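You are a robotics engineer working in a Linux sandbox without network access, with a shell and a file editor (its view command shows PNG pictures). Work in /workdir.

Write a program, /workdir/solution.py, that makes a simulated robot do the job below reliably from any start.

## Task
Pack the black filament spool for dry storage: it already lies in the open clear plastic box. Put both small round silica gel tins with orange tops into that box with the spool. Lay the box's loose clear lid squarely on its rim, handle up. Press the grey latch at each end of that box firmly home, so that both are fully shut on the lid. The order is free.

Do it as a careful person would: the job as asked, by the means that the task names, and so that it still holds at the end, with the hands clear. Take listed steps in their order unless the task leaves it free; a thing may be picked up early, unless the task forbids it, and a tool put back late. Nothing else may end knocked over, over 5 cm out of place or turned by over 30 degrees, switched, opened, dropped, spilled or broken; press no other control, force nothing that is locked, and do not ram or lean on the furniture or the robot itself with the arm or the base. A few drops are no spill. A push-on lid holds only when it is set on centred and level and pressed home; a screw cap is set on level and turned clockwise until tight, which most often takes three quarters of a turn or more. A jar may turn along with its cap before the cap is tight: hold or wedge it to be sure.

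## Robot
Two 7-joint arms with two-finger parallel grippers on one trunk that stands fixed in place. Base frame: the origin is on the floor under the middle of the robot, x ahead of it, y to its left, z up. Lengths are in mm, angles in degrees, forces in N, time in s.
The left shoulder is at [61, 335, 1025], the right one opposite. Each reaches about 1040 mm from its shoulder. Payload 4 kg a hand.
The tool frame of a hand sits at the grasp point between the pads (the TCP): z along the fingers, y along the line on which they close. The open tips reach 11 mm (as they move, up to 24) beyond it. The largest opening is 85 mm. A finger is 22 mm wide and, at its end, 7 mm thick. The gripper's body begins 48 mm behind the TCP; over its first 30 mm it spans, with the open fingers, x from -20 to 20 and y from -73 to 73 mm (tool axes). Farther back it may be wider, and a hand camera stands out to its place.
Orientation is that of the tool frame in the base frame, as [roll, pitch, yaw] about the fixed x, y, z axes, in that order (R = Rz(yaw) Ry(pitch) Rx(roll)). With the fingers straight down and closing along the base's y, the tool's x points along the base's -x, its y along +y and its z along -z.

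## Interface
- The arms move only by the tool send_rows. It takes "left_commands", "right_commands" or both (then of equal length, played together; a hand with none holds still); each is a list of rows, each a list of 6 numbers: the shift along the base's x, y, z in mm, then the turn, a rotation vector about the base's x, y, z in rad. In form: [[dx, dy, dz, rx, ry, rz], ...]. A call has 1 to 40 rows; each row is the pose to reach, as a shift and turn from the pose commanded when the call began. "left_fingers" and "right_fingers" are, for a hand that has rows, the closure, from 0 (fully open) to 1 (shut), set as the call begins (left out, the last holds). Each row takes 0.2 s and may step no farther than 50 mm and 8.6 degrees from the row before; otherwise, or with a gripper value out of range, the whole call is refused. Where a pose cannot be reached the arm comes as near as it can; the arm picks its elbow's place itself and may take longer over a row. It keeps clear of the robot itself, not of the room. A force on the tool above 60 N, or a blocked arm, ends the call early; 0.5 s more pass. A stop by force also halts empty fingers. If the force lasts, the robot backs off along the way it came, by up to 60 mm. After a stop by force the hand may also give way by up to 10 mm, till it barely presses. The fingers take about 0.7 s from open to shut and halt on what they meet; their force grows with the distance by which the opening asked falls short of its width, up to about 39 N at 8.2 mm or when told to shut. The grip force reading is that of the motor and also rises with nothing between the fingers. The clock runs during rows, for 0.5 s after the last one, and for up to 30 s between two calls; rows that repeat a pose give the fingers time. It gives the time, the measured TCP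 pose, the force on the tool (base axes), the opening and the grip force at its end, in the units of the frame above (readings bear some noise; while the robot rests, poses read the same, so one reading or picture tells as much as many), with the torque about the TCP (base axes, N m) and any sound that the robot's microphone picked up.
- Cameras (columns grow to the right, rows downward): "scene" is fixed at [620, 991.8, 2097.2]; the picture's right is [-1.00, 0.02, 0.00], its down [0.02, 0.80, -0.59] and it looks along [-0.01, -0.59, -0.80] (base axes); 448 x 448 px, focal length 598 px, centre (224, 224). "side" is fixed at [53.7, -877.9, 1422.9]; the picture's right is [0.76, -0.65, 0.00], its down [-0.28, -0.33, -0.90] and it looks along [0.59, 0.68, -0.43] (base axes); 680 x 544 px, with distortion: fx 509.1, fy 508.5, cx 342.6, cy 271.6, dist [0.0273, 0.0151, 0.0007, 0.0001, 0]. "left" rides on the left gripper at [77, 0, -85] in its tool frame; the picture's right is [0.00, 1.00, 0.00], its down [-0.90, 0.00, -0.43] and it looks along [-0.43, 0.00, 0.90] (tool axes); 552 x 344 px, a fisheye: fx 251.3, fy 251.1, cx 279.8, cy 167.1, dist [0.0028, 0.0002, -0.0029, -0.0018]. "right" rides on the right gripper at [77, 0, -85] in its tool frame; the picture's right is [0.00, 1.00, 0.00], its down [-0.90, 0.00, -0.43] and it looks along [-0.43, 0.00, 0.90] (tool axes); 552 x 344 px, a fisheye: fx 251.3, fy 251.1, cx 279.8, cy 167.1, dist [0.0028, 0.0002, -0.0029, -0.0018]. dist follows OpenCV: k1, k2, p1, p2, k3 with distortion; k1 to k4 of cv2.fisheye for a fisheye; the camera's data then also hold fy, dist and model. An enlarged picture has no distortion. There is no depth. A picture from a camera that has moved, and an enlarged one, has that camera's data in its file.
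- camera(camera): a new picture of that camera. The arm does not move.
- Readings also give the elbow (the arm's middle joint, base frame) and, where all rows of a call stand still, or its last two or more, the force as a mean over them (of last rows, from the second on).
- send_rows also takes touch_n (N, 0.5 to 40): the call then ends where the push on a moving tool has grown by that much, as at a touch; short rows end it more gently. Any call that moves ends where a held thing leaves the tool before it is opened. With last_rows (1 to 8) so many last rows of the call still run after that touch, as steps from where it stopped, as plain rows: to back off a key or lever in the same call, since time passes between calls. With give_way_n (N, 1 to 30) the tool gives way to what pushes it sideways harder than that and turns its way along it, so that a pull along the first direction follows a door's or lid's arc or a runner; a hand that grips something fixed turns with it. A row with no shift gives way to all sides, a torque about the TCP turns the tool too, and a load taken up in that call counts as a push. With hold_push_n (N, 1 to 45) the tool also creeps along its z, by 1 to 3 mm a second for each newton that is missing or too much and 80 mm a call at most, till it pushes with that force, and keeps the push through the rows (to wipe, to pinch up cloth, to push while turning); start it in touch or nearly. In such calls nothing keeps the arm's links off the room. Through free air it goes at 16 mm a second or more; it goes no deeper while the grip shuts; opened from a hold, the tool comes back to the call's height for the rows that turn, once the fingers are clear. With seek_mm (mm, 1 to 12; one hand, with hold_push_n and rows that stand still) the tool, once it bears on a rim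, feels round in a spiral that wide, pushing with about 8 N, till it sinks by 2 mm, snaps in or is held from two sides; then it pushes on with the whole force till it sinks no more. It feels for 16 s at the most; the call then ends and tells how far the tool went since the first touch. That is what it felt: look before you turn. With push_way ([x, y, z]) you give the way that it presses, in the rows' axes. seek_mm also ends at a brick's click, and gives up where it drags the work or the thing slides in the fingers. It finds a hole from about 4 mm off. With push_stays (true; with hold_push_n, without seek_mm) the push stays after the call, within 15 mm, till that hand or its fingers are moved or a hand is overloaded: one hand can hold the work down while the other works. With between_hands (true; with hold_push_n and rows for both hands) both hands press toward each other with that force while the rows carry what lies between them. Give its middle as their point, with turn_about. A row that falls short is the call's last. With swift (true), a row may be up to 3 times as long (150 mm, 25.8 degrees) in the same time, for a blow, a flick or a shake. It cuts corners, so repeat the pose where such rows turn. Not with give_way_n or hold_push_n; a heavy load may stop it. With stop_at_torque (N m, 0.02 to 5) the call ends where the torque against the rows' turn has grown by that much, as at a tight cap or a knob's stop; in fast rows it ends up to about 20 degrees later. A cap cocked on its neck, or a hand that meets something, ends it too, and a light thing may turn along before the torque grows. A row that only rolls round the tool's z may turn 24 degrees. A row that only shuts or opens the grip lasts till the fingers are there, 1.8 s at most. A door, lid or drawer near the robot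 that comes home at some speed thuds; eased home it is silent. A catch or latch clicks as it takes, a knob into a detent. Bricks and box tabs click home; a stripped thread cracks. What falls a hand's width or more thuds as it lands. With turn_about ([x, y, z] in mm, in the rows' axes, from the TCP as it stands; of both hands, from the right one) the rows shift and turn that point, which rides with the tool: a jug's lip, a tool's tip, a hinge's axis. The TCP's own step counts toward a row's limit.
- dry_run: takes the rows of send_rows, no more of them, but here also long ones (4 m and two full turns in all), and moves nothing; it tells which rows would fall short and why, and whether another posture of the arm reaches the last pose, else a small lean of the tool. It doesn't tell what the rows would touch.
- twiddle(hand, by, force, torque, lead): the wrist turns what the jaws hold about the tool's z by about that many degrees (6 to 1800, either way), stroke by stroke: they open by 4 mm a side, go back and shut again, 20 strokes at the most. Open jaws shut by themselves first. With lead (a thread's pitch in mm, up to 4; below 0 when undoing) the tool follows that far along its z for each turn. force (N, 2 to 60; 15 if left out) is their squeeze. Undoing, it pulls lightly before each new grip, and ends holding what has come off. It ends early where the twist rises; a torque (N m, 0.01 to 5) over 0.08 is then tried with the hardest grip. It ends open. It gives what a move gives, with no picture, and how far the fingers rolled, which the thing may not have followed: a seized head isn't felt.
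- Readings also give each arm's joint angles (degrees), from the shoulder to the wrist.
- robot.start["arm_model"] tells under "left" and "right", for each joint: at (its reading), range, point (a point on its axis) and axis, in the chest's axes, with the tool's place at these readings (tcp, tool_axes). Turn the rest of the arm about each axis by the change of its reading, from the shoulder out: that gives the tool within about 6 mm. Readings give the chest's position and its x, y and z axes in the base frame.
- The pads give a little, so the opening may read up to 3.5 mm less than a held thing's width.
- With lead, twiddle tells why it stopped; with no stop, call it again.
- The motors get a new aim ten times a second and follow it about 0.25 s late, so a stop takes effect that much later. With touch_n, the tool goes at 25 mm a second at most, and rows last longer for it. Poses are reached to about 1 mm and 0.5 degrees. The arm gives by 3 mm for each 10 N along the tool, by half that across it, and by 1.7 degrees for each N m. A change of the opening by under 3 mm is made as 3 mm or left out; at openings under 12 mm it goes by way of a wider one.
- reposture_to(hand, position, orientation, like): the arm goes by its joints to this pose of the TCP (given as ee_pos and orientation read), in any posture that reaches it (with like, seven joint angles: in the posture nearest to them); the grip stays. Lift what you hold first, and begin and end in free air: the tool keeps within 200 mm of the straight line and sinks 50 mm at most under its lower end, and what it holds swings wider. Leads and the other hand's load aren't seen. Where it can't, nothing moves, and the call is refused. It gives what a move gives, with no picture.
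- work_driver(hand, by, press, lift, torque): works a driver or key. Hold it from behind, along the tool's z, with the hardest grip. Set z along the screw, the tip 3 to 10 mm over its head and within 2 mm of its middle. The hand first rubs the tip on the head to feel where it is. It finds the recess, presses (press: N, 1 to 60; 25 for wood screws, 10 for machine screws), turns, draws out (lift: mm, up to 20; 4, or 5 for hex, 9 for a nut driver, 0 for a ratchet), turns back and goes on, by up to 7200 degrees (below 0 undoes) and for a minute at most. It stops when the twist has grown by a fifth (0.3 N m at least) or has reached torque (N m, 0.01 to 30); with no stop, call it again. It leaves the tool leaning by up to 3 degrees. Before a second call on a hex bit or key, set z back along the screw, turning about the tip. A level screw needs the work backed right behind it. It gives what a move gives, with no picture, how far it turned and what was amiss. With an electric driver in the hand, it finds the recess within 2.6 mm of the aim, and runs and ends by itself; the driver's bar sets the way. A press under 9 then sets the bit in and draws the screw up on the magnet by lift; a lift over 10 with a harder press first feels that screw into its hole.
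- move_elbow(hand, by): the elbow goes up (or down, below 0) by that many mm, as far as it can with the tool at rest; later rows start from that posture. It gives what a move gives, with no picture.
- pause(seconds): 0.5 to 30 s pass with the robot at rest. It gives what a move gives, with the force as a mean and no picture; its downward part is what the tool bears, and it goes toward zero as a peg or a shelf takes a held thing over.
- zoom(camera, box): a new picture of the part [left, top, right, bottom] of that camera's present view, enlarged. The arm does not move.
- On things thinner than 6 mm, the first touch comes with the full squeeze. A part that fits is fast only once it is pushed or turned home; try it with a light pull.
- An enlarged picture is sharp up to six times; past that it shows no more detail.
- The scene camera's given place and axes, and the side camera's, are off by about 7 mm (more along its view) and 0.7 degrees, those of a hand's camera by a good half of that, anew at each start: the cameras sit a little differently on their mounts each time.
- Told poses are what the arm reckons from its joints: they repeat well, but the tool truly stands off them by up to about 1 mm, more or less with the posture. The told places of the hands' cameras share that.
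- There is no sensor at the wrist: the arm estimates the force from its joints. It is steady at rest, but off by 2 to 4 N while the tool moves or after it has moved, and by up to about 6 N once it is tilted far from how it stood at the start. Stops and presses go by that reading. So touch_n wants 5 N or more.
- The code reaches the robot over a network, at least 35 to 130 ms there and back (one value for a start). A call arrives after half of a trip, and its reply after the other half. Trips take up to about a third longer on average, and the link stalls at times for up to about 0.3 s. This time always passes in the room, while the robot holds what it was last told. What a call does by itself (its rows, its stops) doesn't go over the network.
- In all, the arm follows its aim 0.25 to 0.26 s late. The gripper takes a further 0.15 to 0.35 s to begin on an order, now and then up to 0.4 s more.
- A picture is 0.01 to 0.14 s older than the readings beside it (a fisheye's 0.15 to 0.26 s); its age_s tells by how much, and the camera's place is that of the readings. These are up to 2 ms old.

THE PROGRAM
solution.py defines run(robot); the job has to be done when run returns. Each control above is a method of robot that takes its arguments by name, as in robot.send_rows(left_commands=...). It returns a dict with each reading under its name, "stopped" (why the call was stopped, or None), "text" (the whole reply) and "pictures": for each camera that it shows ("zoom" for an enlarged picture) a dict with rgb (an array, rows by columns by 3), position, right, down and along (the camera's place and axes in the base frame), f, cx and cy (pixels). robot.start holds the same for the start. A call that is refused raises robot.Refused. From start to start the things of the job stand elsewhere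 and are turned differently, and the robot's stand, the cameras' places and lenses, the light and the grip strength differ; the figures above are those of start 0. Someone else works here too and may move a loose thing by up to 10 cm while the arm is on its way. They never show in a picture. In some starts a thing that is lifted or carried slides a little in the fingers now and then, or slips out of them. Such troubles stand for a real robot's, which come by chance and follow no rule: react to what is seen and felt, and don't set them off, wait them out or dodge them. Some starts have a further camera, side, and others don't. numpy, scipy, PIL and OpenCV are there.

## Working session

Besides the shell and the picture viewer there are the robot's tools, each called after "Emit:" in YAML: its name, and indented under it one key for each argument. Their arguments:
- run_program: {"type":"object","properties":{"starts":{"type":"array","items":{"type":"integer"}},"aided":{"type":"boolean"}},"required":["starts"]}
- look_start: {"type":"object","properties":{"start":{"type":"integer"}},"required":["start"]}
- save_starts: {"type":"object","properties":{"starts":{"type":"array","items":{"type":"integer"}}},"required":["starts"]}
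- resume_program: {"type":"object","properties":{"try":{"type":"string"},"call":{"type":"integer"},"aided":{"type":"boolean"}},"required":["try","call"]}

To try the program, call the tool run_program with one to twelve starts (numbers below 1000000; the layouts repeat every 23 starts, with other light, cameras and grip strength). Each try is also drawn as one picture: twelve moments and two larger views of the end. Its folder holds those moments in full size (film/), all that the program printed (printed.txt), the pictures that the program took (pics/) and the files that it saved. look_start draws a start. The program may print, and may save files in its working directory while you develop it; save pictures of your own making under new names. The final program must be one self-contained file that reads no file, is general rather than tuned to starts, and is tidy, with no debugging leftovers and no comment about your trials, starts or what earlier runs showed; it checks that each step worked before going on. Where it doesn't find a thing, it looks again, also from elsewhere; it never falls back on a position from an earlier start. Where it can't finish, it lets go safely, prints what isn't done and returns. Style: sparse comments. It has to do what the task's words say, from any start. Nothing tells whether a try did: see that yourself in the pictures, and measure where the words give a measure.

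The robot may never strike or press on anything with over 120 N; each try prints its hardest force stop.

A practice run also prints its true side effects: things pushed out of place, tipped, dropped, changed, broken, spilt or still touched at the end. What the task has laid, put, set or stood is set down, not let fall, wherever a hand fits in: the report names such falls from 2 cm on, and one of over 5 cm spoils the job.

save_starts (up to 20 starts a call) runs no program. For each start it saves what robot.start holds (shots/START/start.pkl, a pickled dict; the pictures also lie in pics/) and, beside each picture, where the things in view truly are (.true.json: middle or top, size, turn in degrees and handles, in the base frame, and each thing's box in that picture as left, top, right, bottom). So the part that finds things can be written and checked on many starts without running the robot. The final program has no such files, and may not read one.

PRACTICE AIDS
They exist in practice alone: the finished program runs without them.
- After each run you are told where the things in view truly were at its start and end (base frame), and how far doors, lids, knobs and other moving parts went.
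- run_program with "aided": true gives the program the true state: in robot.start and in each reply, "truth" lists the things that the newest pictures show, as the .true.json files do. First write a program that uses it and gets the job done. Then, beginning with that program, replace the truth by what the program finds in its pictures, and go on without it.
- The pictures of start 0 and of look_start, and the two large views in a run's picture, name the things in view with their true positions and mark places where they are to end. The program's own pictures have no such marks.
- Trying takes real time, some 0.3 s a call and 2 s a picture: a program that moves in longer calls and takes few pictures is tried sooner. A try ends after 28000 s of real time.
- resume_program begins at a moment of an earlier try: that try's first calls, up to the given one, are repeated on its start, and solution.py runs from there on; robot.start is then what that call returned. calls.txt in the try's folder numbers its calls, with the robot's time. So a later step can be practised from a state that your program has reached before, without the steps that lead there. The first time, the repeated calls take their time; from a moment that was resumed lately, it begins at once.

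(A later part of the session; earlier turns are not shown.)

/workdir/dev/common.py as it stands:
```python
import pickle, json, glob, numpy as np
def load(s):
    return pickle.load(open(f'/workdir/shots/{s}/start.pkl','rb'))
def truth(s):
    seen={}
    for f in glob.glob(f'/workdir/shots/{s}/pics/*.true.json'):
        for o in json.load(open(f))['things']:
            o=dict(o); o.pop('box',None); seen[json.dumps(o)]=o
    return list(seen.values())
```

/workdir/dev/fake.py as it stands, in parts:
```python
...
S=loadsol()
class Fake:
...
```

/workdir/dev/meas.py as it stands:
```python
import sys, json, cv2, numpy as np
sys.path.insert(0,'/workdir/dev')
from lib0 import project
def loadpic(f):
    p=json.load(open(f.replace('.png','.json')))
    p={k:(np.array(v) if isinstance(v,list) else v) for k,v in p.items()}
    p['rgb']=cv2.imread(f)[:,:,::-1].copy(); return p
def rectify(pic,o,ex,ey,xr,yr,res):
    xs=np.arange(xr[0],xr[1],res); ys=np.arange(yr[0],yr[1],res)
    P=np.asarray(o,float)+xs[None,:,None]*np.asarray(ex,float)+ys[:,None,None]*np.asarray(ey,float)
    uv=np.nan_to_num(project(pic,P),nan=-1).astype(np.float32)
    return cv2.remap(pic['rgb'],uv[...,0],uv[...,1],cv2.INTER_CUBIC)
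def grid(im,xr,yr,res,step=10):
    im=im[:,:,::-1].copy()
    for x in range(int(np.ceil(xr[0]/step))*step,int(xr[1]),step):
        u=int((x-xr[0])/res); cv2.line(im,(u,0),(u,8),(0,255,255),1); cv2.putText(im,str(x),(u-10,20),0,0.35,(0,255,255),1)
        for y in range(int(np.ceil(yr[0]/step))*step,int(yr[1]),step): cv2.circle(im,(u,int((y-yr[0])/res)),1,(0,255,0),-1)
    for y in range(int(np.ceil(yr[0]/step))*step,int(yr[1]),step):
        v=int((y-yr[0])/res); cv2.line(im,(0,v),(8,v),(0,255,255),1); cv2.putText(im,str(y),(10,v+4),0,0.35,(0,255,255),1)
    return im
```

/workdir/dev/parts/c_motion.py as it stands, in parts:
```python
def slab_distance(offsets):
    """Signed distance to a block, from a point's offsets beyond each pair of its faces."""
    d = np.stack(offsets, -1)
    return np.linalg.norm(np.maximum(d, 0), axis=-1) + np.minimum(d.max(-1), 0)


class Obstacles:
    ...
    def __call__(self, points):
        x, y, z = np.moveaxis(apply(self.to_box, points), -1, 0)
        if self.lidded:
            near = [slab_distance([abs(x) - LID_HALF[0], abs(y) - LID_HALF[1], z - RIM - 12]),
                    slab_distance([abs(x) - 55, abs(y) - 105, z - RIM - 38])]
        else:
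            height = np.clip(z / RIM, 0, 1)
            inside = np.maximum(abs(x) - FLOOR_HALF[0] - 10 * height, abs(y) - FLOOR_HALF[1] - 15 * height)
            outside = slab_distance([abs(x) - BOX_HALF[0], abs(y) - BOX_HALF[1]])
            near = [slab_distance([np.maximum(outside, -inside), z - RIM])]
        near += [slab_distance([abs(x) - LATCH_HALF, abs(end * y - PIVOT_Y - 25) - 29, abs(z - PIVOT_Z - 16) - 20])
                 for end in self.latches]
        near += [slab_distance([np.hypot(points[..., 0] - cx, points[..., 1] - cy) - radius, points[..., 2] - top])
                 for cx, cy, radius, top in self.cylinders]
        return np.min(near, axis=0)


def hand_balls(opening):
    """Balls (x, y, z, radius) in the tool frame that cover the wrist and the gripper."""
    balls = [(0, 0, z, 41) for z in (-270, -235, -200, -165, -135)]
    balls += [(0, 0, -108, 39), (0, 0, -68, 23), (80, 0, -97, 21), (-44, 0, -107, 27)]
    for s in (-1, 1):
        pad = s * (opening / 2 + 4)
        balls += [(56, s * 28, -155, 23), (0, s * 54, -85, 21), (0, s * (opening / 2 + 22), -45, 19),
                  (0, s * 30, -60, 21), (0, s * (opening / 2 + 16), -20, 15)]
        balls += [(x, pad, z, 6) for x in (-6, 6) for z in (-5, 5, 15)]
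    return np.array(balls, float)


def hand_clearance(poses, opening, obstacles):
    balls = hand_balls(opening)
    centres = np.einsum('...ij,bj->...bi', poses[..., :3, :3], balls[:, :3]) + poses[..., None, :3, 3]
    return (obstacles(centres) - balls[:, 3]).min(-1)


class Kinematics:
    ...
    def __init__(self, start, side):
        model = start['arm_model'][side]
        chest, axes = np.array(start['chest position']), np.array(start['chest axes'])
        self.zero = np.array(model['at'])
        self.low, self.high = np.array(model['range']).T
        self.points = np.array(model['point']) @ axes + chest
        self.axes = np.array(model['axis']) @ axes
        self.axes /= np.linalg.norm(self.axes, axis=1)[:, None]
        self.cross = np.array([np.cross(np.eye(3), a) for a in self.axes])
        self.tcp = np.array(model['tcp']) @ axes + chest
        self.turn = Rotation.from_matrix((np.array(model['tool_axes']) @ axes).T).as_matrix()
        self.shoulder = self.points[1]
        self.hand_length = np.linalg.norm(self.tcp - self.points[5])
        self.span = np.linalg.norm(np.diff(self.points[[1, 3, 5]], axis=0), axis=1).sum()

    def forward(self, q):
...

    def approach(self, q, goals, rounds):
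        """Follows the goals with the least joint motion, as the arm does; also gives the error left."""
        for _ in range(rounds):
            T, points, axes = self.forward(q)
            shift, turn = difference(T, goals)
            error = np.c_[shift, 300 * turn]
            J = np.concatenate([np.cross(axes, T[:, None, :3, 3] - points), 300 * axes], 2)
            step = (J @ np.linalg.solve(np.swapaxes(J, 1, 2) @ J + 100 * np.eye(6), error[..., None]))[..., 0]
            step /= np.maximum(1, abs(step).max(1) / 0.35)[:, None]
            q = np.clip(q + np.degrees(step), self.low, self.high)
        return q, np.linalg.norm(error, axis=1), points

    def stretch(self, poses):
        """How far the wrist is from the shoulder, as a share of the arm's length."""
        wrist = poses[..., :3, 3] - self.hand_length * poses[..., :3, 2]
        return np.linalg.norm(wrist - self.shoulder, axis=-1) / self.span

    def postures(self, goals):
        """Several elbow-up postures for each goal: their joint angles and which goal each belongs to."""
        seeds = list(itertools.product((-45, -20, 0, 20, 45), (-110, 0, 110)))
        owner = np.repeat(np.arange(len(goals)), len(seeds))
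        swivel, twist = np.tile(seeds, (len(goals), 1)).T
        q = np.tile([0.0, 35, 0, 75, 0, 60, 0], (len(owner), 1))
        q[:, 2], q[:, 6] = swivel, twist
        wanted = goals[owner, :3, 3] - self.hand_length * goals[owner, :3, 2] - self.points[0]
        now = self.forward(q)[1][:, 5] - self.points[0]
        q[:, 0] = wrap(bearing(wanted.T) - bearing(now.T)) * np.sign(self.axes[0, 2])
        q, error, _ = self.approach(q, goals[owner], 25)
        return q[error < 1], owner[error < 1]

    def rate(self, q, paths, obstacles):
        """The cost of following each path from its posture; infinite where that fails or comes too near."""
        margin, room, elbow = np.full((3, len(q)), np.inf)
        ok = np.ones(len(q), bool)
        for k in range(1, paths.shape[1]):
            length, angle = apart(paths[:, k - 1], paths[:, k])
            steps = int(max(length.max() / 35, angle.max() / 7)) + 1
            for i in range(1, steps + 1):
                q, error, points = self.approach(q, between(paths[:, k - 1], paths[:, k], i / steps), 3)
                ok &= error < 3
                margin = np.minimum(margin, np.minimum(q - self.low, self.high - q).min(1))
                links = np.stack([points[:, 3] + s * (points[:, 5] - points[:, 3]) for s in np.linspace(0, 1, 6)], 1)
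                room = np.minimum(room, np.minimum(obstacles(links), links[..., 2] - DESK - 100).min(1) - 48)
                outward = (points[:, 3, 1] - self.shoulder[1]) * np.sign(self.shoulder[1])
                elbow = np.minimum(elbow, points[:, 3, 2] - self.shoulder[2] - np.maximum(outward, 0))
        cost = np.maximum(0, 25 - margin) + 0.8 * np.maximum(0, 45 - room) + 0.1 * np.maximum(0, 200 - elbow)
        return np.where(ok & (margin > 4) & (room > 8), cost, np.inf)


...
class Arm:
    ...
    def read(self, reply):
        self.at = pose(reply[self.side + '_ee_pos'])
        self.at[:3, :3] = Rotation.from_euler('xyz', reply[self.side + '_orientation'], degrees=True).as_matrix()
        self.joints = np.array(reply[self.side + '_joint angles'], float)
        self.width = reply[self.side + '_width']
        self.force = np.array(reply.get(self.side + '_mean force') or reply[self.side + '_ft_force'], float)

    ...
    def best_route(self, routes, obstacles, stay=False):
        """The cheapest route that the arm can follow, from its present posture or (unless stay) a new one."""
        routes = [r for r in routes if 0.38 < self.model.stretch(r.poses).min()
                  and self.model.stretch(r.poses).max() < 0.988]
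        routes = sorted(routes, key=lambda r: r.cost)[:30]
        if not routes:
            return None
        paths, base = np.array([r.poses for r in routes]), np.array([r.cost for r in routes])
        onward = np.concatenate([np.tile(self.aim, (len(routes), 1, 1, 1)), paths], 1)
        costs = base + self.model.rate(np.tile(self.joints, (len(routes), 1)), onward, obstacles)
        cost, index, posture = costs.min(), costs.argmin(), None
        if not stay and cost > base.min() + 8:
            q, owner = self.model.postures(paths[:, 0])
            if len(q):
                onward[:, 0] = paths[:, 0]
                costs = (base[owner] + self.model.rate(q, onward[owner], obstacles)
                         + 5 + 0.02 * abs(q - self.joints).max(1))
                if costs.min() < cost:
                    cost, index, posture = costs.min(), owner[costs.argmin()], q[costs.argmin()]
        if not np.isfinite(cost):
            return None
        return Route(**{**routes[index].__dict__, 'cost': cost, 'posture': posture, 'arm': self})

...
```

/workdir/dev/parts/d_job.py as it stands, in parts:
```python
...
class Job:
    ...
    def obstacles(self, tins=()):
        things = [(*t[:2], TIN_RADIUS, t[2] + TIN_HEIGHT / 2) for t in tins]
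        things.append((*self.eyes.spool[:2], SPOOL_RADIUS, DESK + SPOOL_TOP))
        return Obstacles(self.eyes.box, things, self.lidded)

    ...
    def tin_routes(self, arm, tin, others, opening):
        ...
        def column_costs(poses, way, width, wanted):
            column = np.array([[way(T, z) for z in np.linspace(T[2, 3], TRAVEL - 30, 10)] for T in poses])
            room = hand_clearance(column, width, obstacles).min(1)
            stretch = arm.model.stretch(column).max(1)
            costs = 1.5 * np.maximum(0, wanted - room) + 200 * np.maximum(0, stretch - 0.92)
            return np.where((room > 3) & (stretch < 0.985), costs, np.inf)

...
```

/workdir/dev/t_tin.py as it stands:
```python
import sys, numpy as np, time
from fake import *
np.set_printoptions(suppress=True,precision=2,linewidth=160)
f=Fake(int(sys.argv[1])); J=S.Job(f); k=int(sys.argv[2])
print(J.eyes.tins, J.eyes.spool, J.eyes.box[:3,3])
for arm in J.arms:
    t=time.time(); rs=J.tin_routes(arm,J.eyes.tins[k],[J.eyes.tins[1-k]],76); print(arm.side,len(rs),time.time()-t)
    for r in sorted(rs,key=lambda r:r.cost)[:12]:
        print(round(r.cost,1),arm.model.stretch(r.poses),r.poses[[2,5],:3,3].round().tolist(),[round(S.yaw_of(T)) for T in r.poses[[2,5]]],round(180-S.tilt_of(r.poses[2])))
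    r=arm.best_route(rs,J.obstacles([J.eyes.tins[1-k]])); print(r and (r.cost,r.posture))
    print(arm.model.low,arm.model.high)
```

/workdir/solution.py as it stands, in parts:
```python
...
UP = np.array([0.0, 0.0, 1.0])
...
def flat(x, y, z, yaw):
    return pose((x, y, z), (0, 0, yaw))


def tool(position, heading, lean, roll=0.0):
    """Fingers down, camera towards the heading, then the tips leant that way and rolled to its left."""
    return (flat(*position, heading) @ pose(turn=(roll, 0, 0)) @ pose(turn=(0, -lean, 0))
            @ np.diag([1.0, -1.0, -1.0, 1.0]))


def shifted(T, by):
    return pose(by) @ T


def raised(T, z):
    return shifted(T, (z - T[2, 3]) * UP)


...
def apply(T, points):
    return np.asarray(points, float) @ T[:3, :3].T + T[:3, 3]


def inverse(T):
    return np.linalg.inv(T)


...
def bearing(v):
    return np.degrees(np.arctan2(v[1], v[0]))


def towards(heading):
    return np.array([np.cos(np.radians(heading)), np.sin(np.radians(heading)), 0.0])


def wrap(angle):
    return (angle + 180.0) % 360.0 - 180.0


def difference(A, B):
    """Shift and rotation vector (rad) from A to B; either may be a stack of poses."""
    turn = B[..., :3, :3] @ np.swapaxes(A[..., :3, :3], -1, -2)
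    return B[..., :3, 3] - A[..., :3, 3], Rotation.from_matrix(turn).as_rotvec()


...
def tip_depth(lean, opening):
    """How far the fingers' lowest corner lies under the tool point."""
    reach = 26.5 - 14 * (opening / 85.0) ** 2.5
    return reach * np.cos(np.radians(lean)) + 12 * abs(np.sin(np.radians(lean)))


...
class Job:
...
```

View /workdir/dev/m.png

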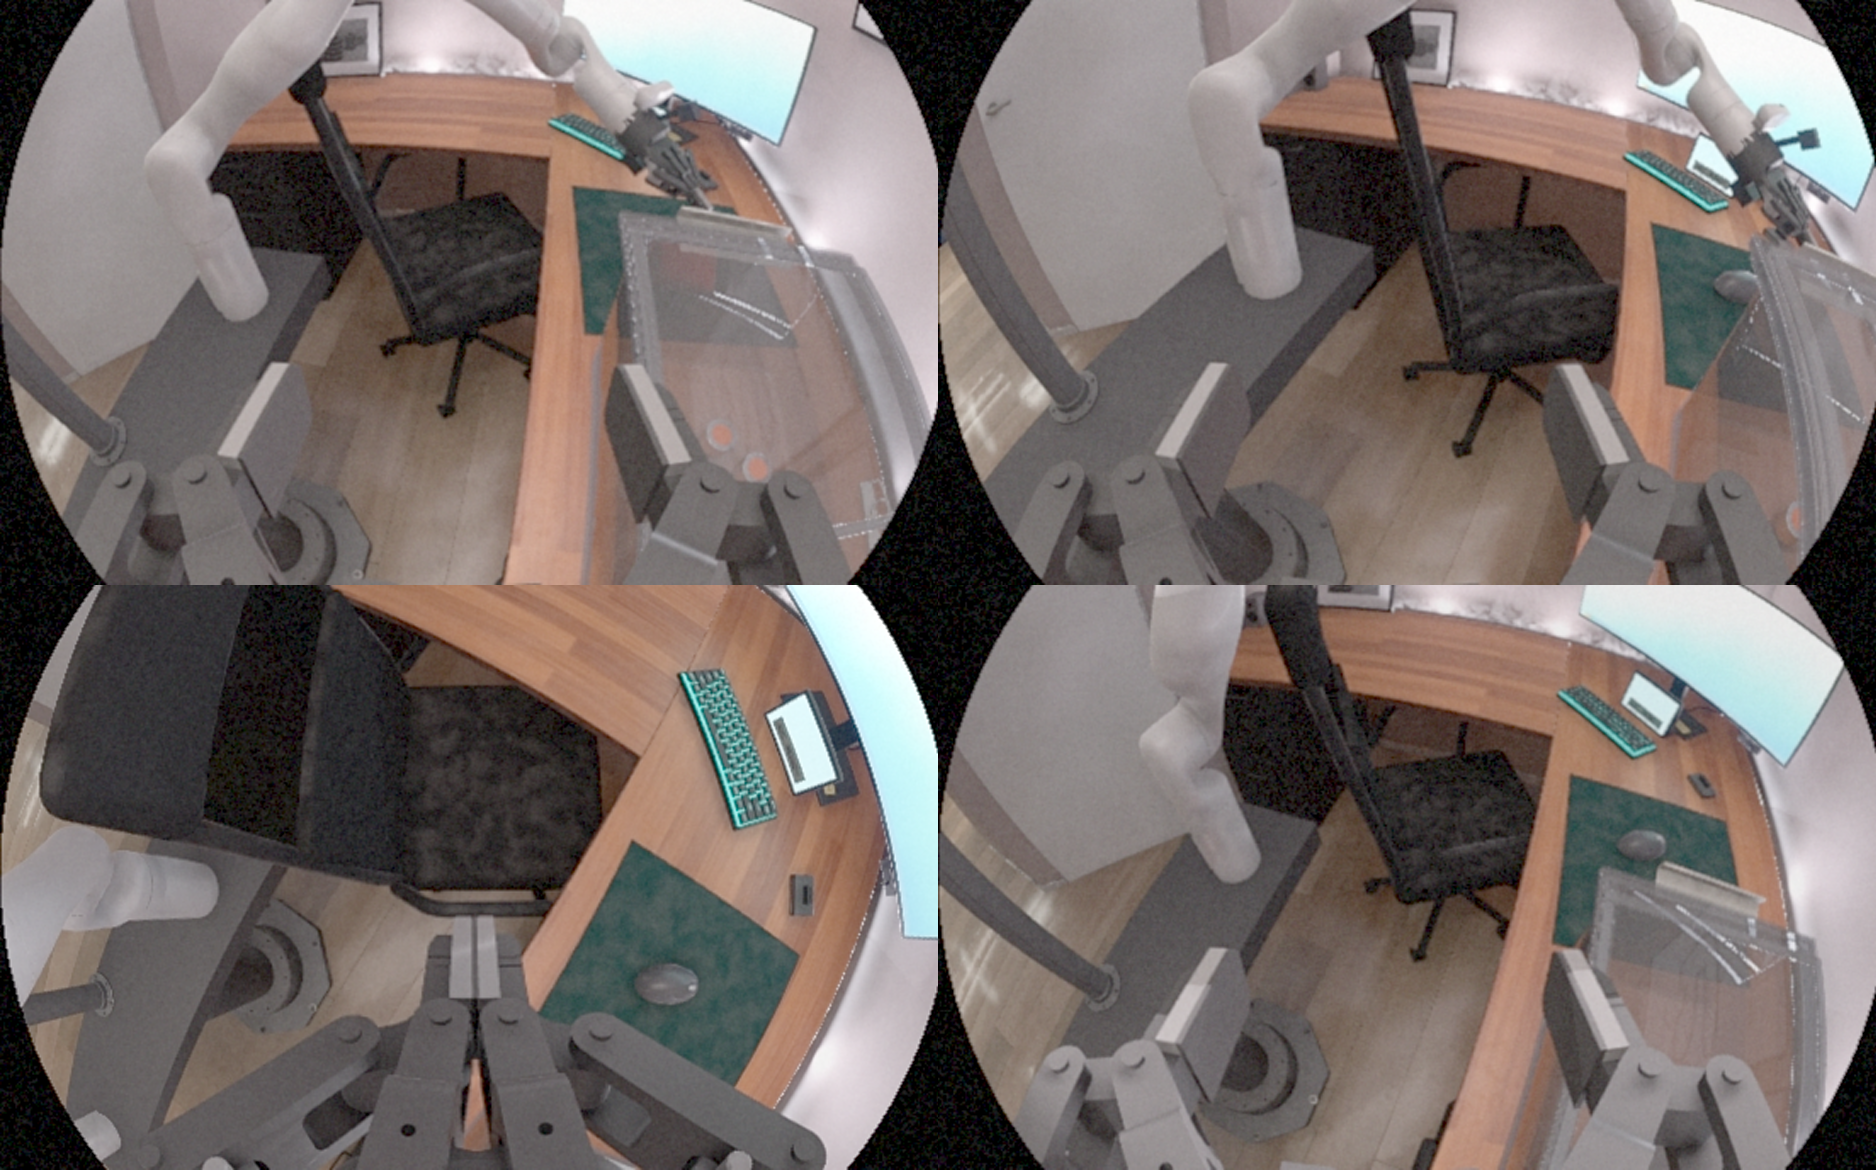

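```bash
cd /workdir/dev; sed -n 29,45p lib0.py; cat > tri.py <<'E'
import numpy as np, cv2
from meas import loadpic
def ray(p,u,v):
    x,y=(u-p['cx'])/p['f'],(v-p['cy'])/p.get('fy',p['f'])
    if p.get('model')=='fisheye':
        r=np.hypot(x,y); th=r
        for _ in range(8): k=p['dist']; th=r/(1+k[0]*th**2+k[1]*th**4+k[2]*th**6+k[3]*th**8)
        d=np.array([np.sin(th)*x/r,np.sin(th)*y/r,np.cos(th)])
    else: d=np.array([x,y,1]); d/=np.linalg.norm(d)
    return d[0]*p['right']+d[1]*p['down']+d[2]*p['along']
def tri(obs):
    A=np.zeros((3,3));b=np.zeros(3)
    for p,u,v in obs:
        d=ray(p,u,v); M=np.eye(3)-np.outer(d,d); A+=M; b+=M@p['position']
    X=np.linalg.solve(A,b)
    return X.round(),[round(np.linalg.norm(np.cross(X-p['position'],ray(p,u,v)))) for p,u,v in obs]
if __name__=='__main__':
    P={n:loadpic(f'/workdir/runs/011_start0/pics/{n}.png') for n in ['117_right','119_right','122_right','126_left','127_right']}
    s=1.7
    print('headrest lower near', tri([(P['117_right'],305/s,98/s),(P['119_right'],(1392-938)/s,58/s),(P['127_right'],(1310-938)/s,(688-585)/s),(P['126_left'],195/s,(832-585)/s)]))
    print('back bottom near', tri([(P['117_right'],420/s,335/s),(P['119_right'],(1460-938)/s,365/s),(P['127_right'],(1405-938)/s,(898-585)/s),(P['126_left'],400/s,(885-585)/s)]))
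    p=P['126_left']
    for u,v in [(45,800),(70,822),(50,700),(80,600)]:
        d=ray(p,u/s,(v-585)/s); print([(p['position']+d*(z-p['position'][2])/d[2]).round() for z in (1150,1200,1250,1280)])
    for n,u,v in [('119_right',1385-938,15),('117_right',300,65),('127_right',1265-938,0)]:
        p=P[n]; d=ray(p,u/s,v/s); print(n,[(p['position']+d*(y-p['position'][1])/d[1]).round() for y in (420,450,500)])
E
python3 tri.py
```

```text
def project(pic, P):
    P=np.asarray(P,float)
    M=np.array([pic['right'],pic['down'],pic['along']],float)
    q=(P-np.asarray(pic['position']))@M.T
    f=pic['f']; fy=pic.get('fy',f); model=pic.get('model')
    if model=='fisheye':
        r=np.hypot(q[...,0],q[...,1]); th=np.arctan2(r,q[...,2]); k=pic['dist']
        d=th*(1+k[0]*th**2+k[1]*th**4+k[2]*th**6+k[3]*th**8)/np.maximum(r,1e-9)
        x,y=q[...,0]*d,q[...,1]*d
    else:
        z=np.where(q[...,2]>1,q[...,2],np.nan)
        x,y=q[...,0]/z,q[...,1]/z
        if model=='radial':
            k1,k2,p1,p2,k3=pic['dist']; r2=x*x+y*y; g=1+k1*r2+k2*r2**2+k3*r2**3
            x,y=x*g+2*p1*x*y+p2*(r2+2*x*x), y*g+p1*(r2+2*y*y)+2*p2*x*y
    return np.stack([pic['cx']+f*x,pic['cy']+fy*y],-1)

headrest lower near (array([ 194.,  474., 1042.]), [10, 3, 2, 15])
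back bottom near (array([305., 512., 464.]), [7, 6, 5, 4])
[array([ 119.,  437., 1150.]), array([ 197.,  468., 1200.]), array([ 275.,  499., 1250.]), array([ 322.,  518., 1280.])]
[array([ 171.,  446., 1150.]), array([ 237.,  475., 1200.]), array([ 303.,  504., 1250.]), array([ 342.,  521., 1280.])]
[array([  36.,  499., 1150.]), array([ 134.,  516., 1200.]), array([ 231.,  532., 1250.]), array([ 290.,  542., 1280.])]
[array([ -49.,  591., 1150.]), array([  69.,  586., 1200.]), array([ 186.,  581., 1250.]), array([ 257.,  578., 1280.])]
119_right [array([ 214.,  420., 1107.]), array([ 197.,  450., 1105.]), array([ 170.,  500., 1100.])]
117_right [array([ 222.,  420., 1115.]), array([ 202.,  450., 1106.]), array([ 170.,  500., 1092.])]
127_right [array([ 193.,  420., 1220.]), array([ 168.,  450., 1210.]), array([ 127.,  500., 1192.])]
```

```bash
cd /workdir/dev; python3 - <<'E'
p='parts/c_motion.py'; s=open(p).read()
s=s.replace('''        return np.min(near, axis=0)

''','''        return np.min(near, axis=0)

    def beside_robot(self, points, shoulder):
        """Distance to the space beside that shoulder, in front of the desk, that is left to chairs."""
        x, y, z = np.moveaxis(apply(self.to_box, points), -1, 0)
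        across, along, _ = apply(self.to_box, shoulder)
        outward = np.sign(along - self.to_box[1, 3])
        return slab_distance([500 - x * np.sign(across), 95 - (y - along) * outward, z - 500])

''',1)
s=s.replace('''                outward = (points[:, 3, 1] - self.shoulder[1]) * np.sign(self.shoulder[1])
                elbow = np.minimum(elbow, points[:, 3, 2] - self.shoulder[2] - np.maximum(outward, 0))
''','''                upper = np.stack([self.shoulder + s * (points[:, 3] - self.shoulder) for s in np.linspace(0.1, 1, 7)], 1)
                room = np.minimum(room, obstacles.beside_robot(np.concatenate([upper, links], 1), self.shoulder).min(1) - 52)
                elbow = np.minimum(elbow, points[:, 3, 2] - self.shoulder[2])
''')
s=s.replace("0.38 < self.model.stretch","0.35 < self.model.stretch")
s=s.replace("0.8 * np.maximum(0, 45 - room)","0.8 * np.maximum(0, 38 - room)")
open(p,'w').write(s)
p='parts/d_job.py'; s=open(p).read()
s=s.replace('''            stretch = arm.model.stretch(column).max(1)
            costs = 1.5 * np.maximum(0, wanted - room) + 200 * np.maximum(0, stretch - 0.92)
            return np.where((room > 3) & (stretch < 0.985), costs, np.inf)''','''            stretch = abs(arm.model.stretch(column) - 0.67).max(1)
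            costs = 1.5 * np.maximum(0, wanted - room) + 200 * np.maximum(0, stretch - 0.25)
            return np.where((room > 3) & (stretch < 0.315), costs, np.inf)''')
open(p,'w').write(s)
E
cd ..; cat dev/parts/{a_geom,b_aided,c_motion,d_job}.py > solution.py; cd dev; python3 t_tin.py 4 1;  python3 fake.py 0 4 9 11 14 1 2 2>&1 | grep '===\|route\|TROU\|joints\|Error'| cut -c1-150
```

```text
[array([ 92., 658., 751.]), array([195., 559., 751.])] [578.44 496.7  775.  ] [495. 566. 740.]
left 0 0.6936497688293457
None
[-175. -126. -175.    2. -175. -117. -175.] [175. 126. 175. 145. 175. 117. 175.]
right 0 0.6712863445281982
None
[-175. -126. -175.    2. -175. -117. -175.] [175. 126. 175. 145. 175. 117. 175.]
===== 0
tin route left 21.01390909985158 None [([580.0, 490.0, 768.0], 30, 20), ([821.0, 198.0, 772.0], 30, 20)]
tin route left 42.93166593433748 None [([576.0, 278.0, 768.0], -30, 30), ([871.0, 154.0, 772.0], -45, 30)]
lid route right 59.87947418598211 [ 14.74  37.27  12.42  59.07  32.38  88.29 -96.72] 40 0 [[620.0, -441.0, 1090.0], [680.0, -441.0, 838.0], [680.0, -4
TROUBLE the latches are out of reach
TROUBLE the latches are out of reach
TROUBLE the latches are out of reach
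===== 4
tin route left 6.6083919569335805 None [([91.0, 660.0, 767.0], 105, 10), ([441.0, 585.0, 771.0], 120, 10)]
TROUBLE no way to reach a tin
TROUBLE no way to reach a tin
TROUBLE no way to reach a tin
lid route left 10.354844243583091 None 35 0 [[769.0, 73.0, 1090.0], [794.0, 97.0, 839.0], [794.0, 97.0, 784.0], [794.0, 97.0, 806.0], [792.0, 82.0, 80
TROUBLE the latches are out of reach
TROUBLE the latches are out of reach
TROUBLE the latches are out of reach
===== 9
tin route left 6.610079140439589 None [([91.0, 660.0, 767.0], 105, 10), ([441.0, 585.0, 771.0], 120, 10)]
TROUBLE no way to reach a tin
TROUBLE no way to reach a tin
TROUBLE no way to reach a tin
lid route left 10.363973858254981 None 35 0 [[769.0, 73.0, 1090.0], [794.0, 97.0, 839.0], [794.0, 97.0, 784.0], [794.0, 97.0, 806.0], [792.0, 82.0, 80
TROUBLE the latches are out of reach
TROUBLE the latches are out of reach
TROUBLE the latches are out of reach
===== 11
TROUBLE no way to reach a tin
TROUBLE no way to reach a tin
TROUBLE no way to reach a tin
tin route left 17.73300183639396 None [([140.0, 609.0, 767.0], 135, 10), ([440.0, 585.0, 771.0], 135, 10)]
lid route left 11.502494495716446 None 35 0 [[769.0, 73.0, 1090.0], [794.0, 97.0, 839.0], [794.0, 97.0, 784.0], [794.0, 97.0, 806.0], [792.0, 82.0, 80
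TROUBLE the latches are out of reach
TROUBLE the latches are out of reach
TROUBLE the latches are out of reach
===== 14
tin route left 6.602927947161781 None [([91.0, 660.0, 767.0], 105, 10), ([441.0, 585.0, 771.0], 120, 10)]
TROUBLE no way to reach a tin
TROUBLE no way to reach a tin
TROUBLE no way to reach a tin
lid route left 10.177309295329726 None 35 0 [[769.0, 73.0, 1090.0], [794.0, 97.0, 839.0], [794.0, 97.0, 784.0], [794.0, 97.0, 806.0], [792.0, 82.0, 80
TROUBLE the latches are out of reach
TROUBLE the latches are out of reach
TROUBLE the latches are out of reach
===== 1
tin route left 6.411277043127221 None [([526.0, 448.0, 768.0], 30, 20), ([771.0, 198.0, 772.0], 30, 20)]
tin route left 44.45132869228058 None [([533.0, 292.0, 768.0], 30, 30), ([821.0, 246.0, 772.0], 45, 30)]
lid route right 14.46897396396231 None 35 0 [[558.0, -445.0, 1090.0], [617.0, -445.0, 839.0], [617.0, -445.0, 784.0], [617.0, -445.0, 806.0], [597.0, 
TROUBLE the latches are out of reach
TROUBLE the latches are out of reach
TROUBLE the latches are out of reach
===== 2
tin route left 6.403943235193044 None [([526.0, 448.0, 768.0], 30, 20), ([771.0, 198.0, 772.0], 30, 20)]
tin route left 41.7613994109428 None [([531.0, 289.0, 768.0], 30, 30), ([821.0, 246.0, 772.0], 45, 30)]
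lid route right 19.885066203278324 [ 30.58  32.44  42.7   71.12  13.63  79.8  -85.43] 35 0 [[570.0, -443.0, 1090.0], [630.0, -443.0, 839.0], [630.0, -
TROUBLE the latches are out of reach
TROUBLE the latches are out of reach
TROUBLE the latches are out of reach
```

```bash
cd /workdir/dev; python3 - <<'E'
p='parts/c_motion.py'; s=open(p).read()
a=s.index('    def approach('); b=s.index('    def stretch(')
s=s[:a]+'''    def approach(self, q, goals, rounds, elbows=None):
        """Follows the goals with the least joint motion, as the arm does; also gives the error left."""
        for _ in range(rounds):
            T, points, axes = self.forward(q)
            shift, turn = difference(T, goals)
            error = np.c_[shift, 300 * turn]
            J = np.concatenate([np.cross(axes, T[:, None, :3, 3] - points), 300 * axes], 2)
            if elbows is not None:
                error = np.c_[error, elbows - points[:, 3]]
                J = np.concatenate([J, np.cross(axes, points[:, 3:4] - points) * (np.arange(7) < 3)[:, None]], 2)
            step = np.linalg.solve(J @ np.swapaxes(J, 1, 2) + 100 * np.eye(7), J @ error[..., None])[..., 0]
            step /= np.maximum(1, abs(step).max(1) / 0.35)[:, None]
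            q = np.clip(q + np.degrees(step), self.low, self.high)
        return q, np.linalg.norm(error, axis=1), points

'''+s[b:]
a=s.index('    def postures('); b=s.index('    def rate(')
s=s[:a]+'''    def postures(self, goals):
        """Several elbow-up postures for each goal: their joint angles and which goal each belongs to."""
        seeds = list(itertools.product((-60, -40, -20, 0, 20, 40, 60), ((60, -100), (60, 100), (-60, 0))))
        owner = np.repeat(np.arange(len(goals)), len(seeds))
        swivel = np.radians([s for s, _ in seeds] * len(goals))[:, None]
        line = goals[owner, :3, 3] - self.hand_length * goals[owner, :3, 2] - self.shoulder
        length = np.linalg.norm(line, axis=1, keepdims=True)
        sideways = np.cross(line, UP)
        sideways /= np.linalg.norm(sideways, axis=1, keepdims=True)
        along = (length ** 2 + self.upper ** 2 - self.lower ** 2) / (2 * length)
        elbows = self.shoulder + along * line / length + np.sqrt(np.maximum(self.upper ** 2 - along ** 2, 0)) * (
            np.cos(swivel) * np.cross(sideways, line / length) + np.sin(swivel) * sideways)
        q = np.tile([0.0, 35, 0, 75, 0, 0, 0], (len(owner), 1))
        q[:, 5:] = [w for _, w in seeds] * len(goals)
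        now = self.forward(q[:1])[1][0, 5] - self.shoulder
        q[:, 0] = wrap(bearing(line.T) - bearing(now)) * np.sign(self.axes[0, 2])
        q = self.approach(q, goals[owner], 18, elbows)[0]
        q, error, _ = self.approach(q, goals[owner], 5)
        return q[error < 1], owner[error < 1]

'''+s[b:]
s=s.replace('''        self.span = np.linalg.norm(np.diff(self.points[[1, 3, 5]], axis=0), axis=1).sum()
''','''        self.upper, self.lower = np.linalg.norm(np.diff(self.points[[1, 3, 5]], axis=0), axis=1)
''').replace("/ self.span","/ (self.upper + self.lower)")
open(p,'w').write(s)
E
cd ..; cat dev/parts/{a_geom,b_aided,c_motion,d_job}.py > solution.py; cd dev; cat > t_tin2.py <<'E'
import sys, numpy as np, time
from fake import *
np.set_printoptions(suppress=True,precision=2,linewidth=220)
f=Fake(int(sys.argv[1])); J=S.Job(f); k=int(sys.argv[2]); arm=J.arms[0]; tin=J.eyes.tins[k]; print(tin, S.apply(S.inverse(J.eyes.box),tin))
ob=J.obstacles([J.eyes.tins[1-k]])
for op in (76,66):
  for lean in (0,10,20,30,40):
    out=[]
    for h in range(-180,180,15):
        T=S.tool(tin-11*S.UP-12*np.sin(np.radians(lean))*S.towards(h)+(S.tip_depth(lean,48)+2)*S.UP,h,lean)
        col=np.array([S.raised(T,z) for z in np.linspace(T[2,3],1080,10)])
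        r=S.hand_clearance(col,op,ob).min(); st=arm.model.stretch(col).min()
        if r>-8 and st>0.33: out.append(f'{h}:{r:.0f}/{st:.3f}')
    print(op,lean,' '.join(out))
E
python3 t_tin2.py 4 1; python3 t_tin2.py 11 0;  python3 fake.py 0 4 1 2>&1 | grep '===\|route\|TROU\|joints\|Error\|cpu'| cut -c1-150
```

```text
[195. 559. 751.] [-217.08  207.18   11.  ]
76 0 
76 10 
76 20 -15:-6/0.353
76 30 -15:-3/0.366
76 40 -15:1/0.390
66 0 
66 10 
66 20 -15:-4/0.353
66 30 -15:1/0.366
66 40 -30:-6/0.453 -15:4/0.390
[226. 539. 751.] [-209.3   171.12   11.  ]
76 0 
76 10 
76 20 
76 30 
76 40 
66 0 
66 10 
66 20 
66 30 
66 40 -15:-6/0.354
===== 0
tin route left 21.876575809645082 None [([580.0, 490.0, 768.0], 30, 20), ([821.0, 198.0, 772.0], 30, 20)]
tin route left 43.13174696438271 None [([576.0, 278.0, 768.0], -30, 30), ([871.0, 154.0, 772.0], -45, 30)]
lid route right 58.60752674439935 None 40 0 [[620.0, -441.0, 1090.0], [680.0, -441.0, 838.0], [680.0, -441.0, 783.0], [680.0, -441.0, 805.0], [660.0, 
latch route left 1 43.21371334892211 (52, 62, 0, np.float64(18.983697528479397)) [  -1.98   57.55   74.32   68.64 -115.48  101.6    97.4 ]
  joints [  -1.   69.   69.   78. -122.  100.  112.] [ 455.  346. 1170.]
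latch route right -1 19.09540733258725 (-42, 72, 0, np.float64(30.566040162862578)) [  11.15   49.21   55.29   82.27 -112.2    90.11  110.93]
  joints [   9.   63.   49.   88. -121.   92.  127.] [ 434. -279. 1212.]
cpu 5.3831727504730225 robot 151.9999999999997
===== 4
tin route left 6.6083919569335805 None [([91.0, 660.0, 767.0], 105, 10), ([441.0, 585.0, 771.0], 120, 10)]
TROUBLE no way to reach a tin
TROUBLE no way to reach a tin
TROUBLE no way to reach a tin
lid route left 10.354844243582978 None 35 0 [[769.0, 73.0, 1090.0], [794.0, 97.0, 839.0], [794.0, 97.0, 784.0], [794.0, 97.0, 806.0], [792.0, 82.0, 80
TROUBLE the latches are out of reach
TROUBLE the latches are out of reach
TROUBLE the latches are out of reach
cpu 6.124322414398193 robot 77.60000000000056
===== 1
tin route left 7.353465378459816 None [([526.0, 448.0, 768.0], 30, 20), ([771.0, 198.0, 772.0], 30, 20)]
tin route left 45.442791171580296 None [([533.0, 292.0, 768.0], 30, 30), ([821.0, 246.0, 772.0], 45, 30)]
lid route right 14.468973963960309 None 35 0 [[558.0, -445.0, 1090.0], [617.0, -445.0, 839.0], [617.0, -445.0, 784.0], [617.0, -445.0, 806.0], [597.0,
latch route left 1 40.970478650041734 (52, 62, 0, np.float64(18.983697528479397)) [ -5.37  45.56  57.39  78.96 -98.3   93.52 108.01]
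  joints [  -7.   57.   52.   88. -106.   92.  125.] [ 412.  381. 1250.]
latch route right -1 18.233303465229106 (-42, 72, 0, np.float64(30.566040162862578)) [  1.44  37.39  33.7   92.44 -99.4   78.56 120.79]
  joints [  -1.   53.   29.   98. -110.   82.  141.] [ 398. -342. 1275.]
cpu 4.699296474456787 robot 152.3999999999997
```

```bash
cd /workdir/dev; python3 - <<'E'
p='parts/c_motion.py'; s=open(p).read()
a=s.index('    def beside_robot('); b=s.index('def hand_balls(')
s=s[:a]+'''    def chair(self, points, shoulder):
        """Distance to the space in front of the desk, beyond the left shoulder, where the chair stands."""
        x, y, z = np.moveaxis(apply(self.to_box, points), -1, 0)
        lane = apply(self.to_box, abs(shoulder))[1] + 95
        return slab_distance([x + 500, lane - y, z - 500])


'''+s[b:]
s=s.replace("obstacles.beside_robot(","obstacles.chair(")
open(p,'w').write(s)
E
cd ..; cat dev/parts/{a_geom,b_aided,c_motion,d_job}.py > solution.py; cd dev; cat > t_tin2.py <<'E'
import sys, numpy as np, time
from fake import *
np.set_printoptions(suppress=True,precision=2,linewidth=220)
f=Fake(int(sys.argv[1])); J=S.Job(f); k=int(sys.argv[2]); arm=J.arms[0]; tin=J.eyes.tins[k]; print(tin, S.apply(S.inverse(J.eyes.box),tin))
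ob=J.obstacles([J.eyes.tins[1-k]]); away=-J.eyes.box[:3,0]
for op in (70,):
  for lean in (0,5,10,20,30,40,50,60):
    out=[]
    for h in range(-180,180,5):
        T=S.tool(tin-11*S.UP-12*np.sin(np.radians(lean))*S.towards(h)+(S.tip_depth(lean,48)+2)*S.UP,h,lean)
        col=np.array([S.shifted(T,z*S.UP+away*min(40,z/3)) for z in np.linspace(0,310,20)])
        r=S.hand_clearance(col,op,ob).min(); st=arm.model.stretch(col).min()
        if r>0 and st>0.345: out.append(f'{h}:{r:.0f}/{st:.3f}')
    print(op,lean,' '.join(out))
E
python3 t_tin2.py 4 1; python3 t_tin2.py 11 0; python3 - <<'E'
from fake import *
for s in range(23):
    T=truth(s); b=[o for o in T if o['name']=='low storage box rim'][0]; B=S.flat(*b['top'][:2],740,b['yaw'])
    print(s,b['top'],b['yaw'],[S.apply(S.inverse(B),o['centre'])[:2].round().tolist() for o in T if 'tin' in o['name']],[(S.apply(S.inverse(B),o['centre'])[:2].round().tolist(),o['yaw']-b['yaw']) for o in T if 'lid' in o['name']])
E
```

```text
[195. 559. 751.] [-217.08  207.18   11.  ]
70 0 
70 5 
70 10 
70 20 
70 30 
70 40 -15:3/0.380 -10:8/0.358
70 50 -20:1/0.425 -15:6/0.403 -10:9/0.380 -5:11/0.356
70 60 -20:4/0.450 -15:8/0.427 -10:9/0.403 -5:11/0.378 0:13/0.353
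[226. 539. 751.] [-209.3   171.12   11.  ]
70 0 
70 5 
70 10 
70 20 
70 30 
70 40 
70 50 
70 60 -10:2/0.356
0 [800.0, 100.0, 980.0] 0.0 [[-216.0, 392.0], [-219.0, 175.0]] [([-20.0, -500.0], -90.0)]
1 [750.0, 100.0, 980.0] 0.0 [[-220.0, 350.0], [-212.0, 195.0]] [([-35.0, -497.0], -87.0)]
2 [750.0, 100.0, 980.0] 0.0 [[-220.0, 350.0], [-214.0, 192.0]] [([-20.0, -500.0], -90.0)]
3 [750.0, 100.0, 980.0] 0.0 [[-220.0, 350.0], [-214.0, 223.0]] [([-48.0, -514.0], -95.0)]
4 [495.0, 566.0, 980.0] 45.0 [[-220.0, 350.0], [-217.0, 207.0]] [([-21.0, -500.0], -90.0)]
5 [750.0, 100.0, 980.0] 0.0 [[-217.0, 456.0], [-220.0, 280.0]] [([-20.0, -500.0], -90.0)]
6 [750.0, 100.0, 980.0] 0.0 [[-220.0, 377.0], [-220.0, 280.0]] [([-20.0, -500.0], -90.0)]
7 [750.0, 100.0, 980.0] 0.0 [[-220.0, 350.0], [-218.0, 227.0]] [([-20.0, -500.0], -90.0)]
8 [750.0, 150.0, 980.0] 0.0 [[-220.0, 350.0], [-220.0, 280.0]] [([-50.0, -487.0], -94.0)]
9 [495.0, 566.0, 980.0] 45.0 [[-220.0, 350.0], [-208.0, 102.0]] [([-21.0, -500.0], -90.0)]
10 [800.0, 150.0, 980.0] 0.0 [[-223.0, 381.0], [-212.0, 162.0]] [([-20.0, -500.0], -90.0)]
11 [495.0, 566.0, 980.0] 45.0 [[-209.0, 171.0], [-221.0, 280.0]] [([-21.0, -500.0], -90.0)]
12 [750.0, 100.0, 980.0] 0.0 [[-220.0, 350.0], [-214.0, 153.0]] [([-20.0, -500.0], -90.0)]
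13 [750.0, 150.0, 980.0] 0.0 [[-220.0, 350.0], [-220.0, 280.0]] [([-30.0, -480.0], 83.0)]
14 [495.0, 566.0, 980.0] 45.0 [[-220.0, 350.0], [-218.0, 140.0]] [([-21.0, -500.0], -90.0)]
15 [750.0, 100.0, 980.0] 0.0 [[-220.0, 350.0], [-222.0, 222.0]] [([-20.0, -500.0], -90.0)]
16 [750.0, 100.0, 980.0] 0.0 [[-220.0, 350.0], [-213.0, 187.0]] [([-20.0, -500.0], -90.0)]
17 [750.0, 100.0, 980.0] 0.0 [[-220.0, 350.0], [-212.0, 163.0]] [([-20.0, -500.0], -90.0)]
18 [750.0, 100.0, 980.0] 0.0 [[-220.0, 408.0], [-220.0, 280.0]] [([-20.0, -500.0], -90.0)]
19 [750.0, 100.0, 980.0] 0.0 [[-220.0, 350.0], [-208.0, 202.0]] [([-20.0, -500.0], -90.0)]
20 [750.0, 100.0, 980.0] 0.0 [[-218.0, 159.0], [-220.0, 280.0]] [([-20.0, -500.0], -90.0)]
21 [750.0, 100.0, 980.0] 0.0 [[-218.0, 186.0], [-220.0, 280.0]] [([-20.0, -500.0], -90.0)]
22 [750.0, 100.0, 980.0] 0.0 [[-220.0, 350.0], [-212.0, 203.0]] [([-20.0, -500.0], -90.0)]
```

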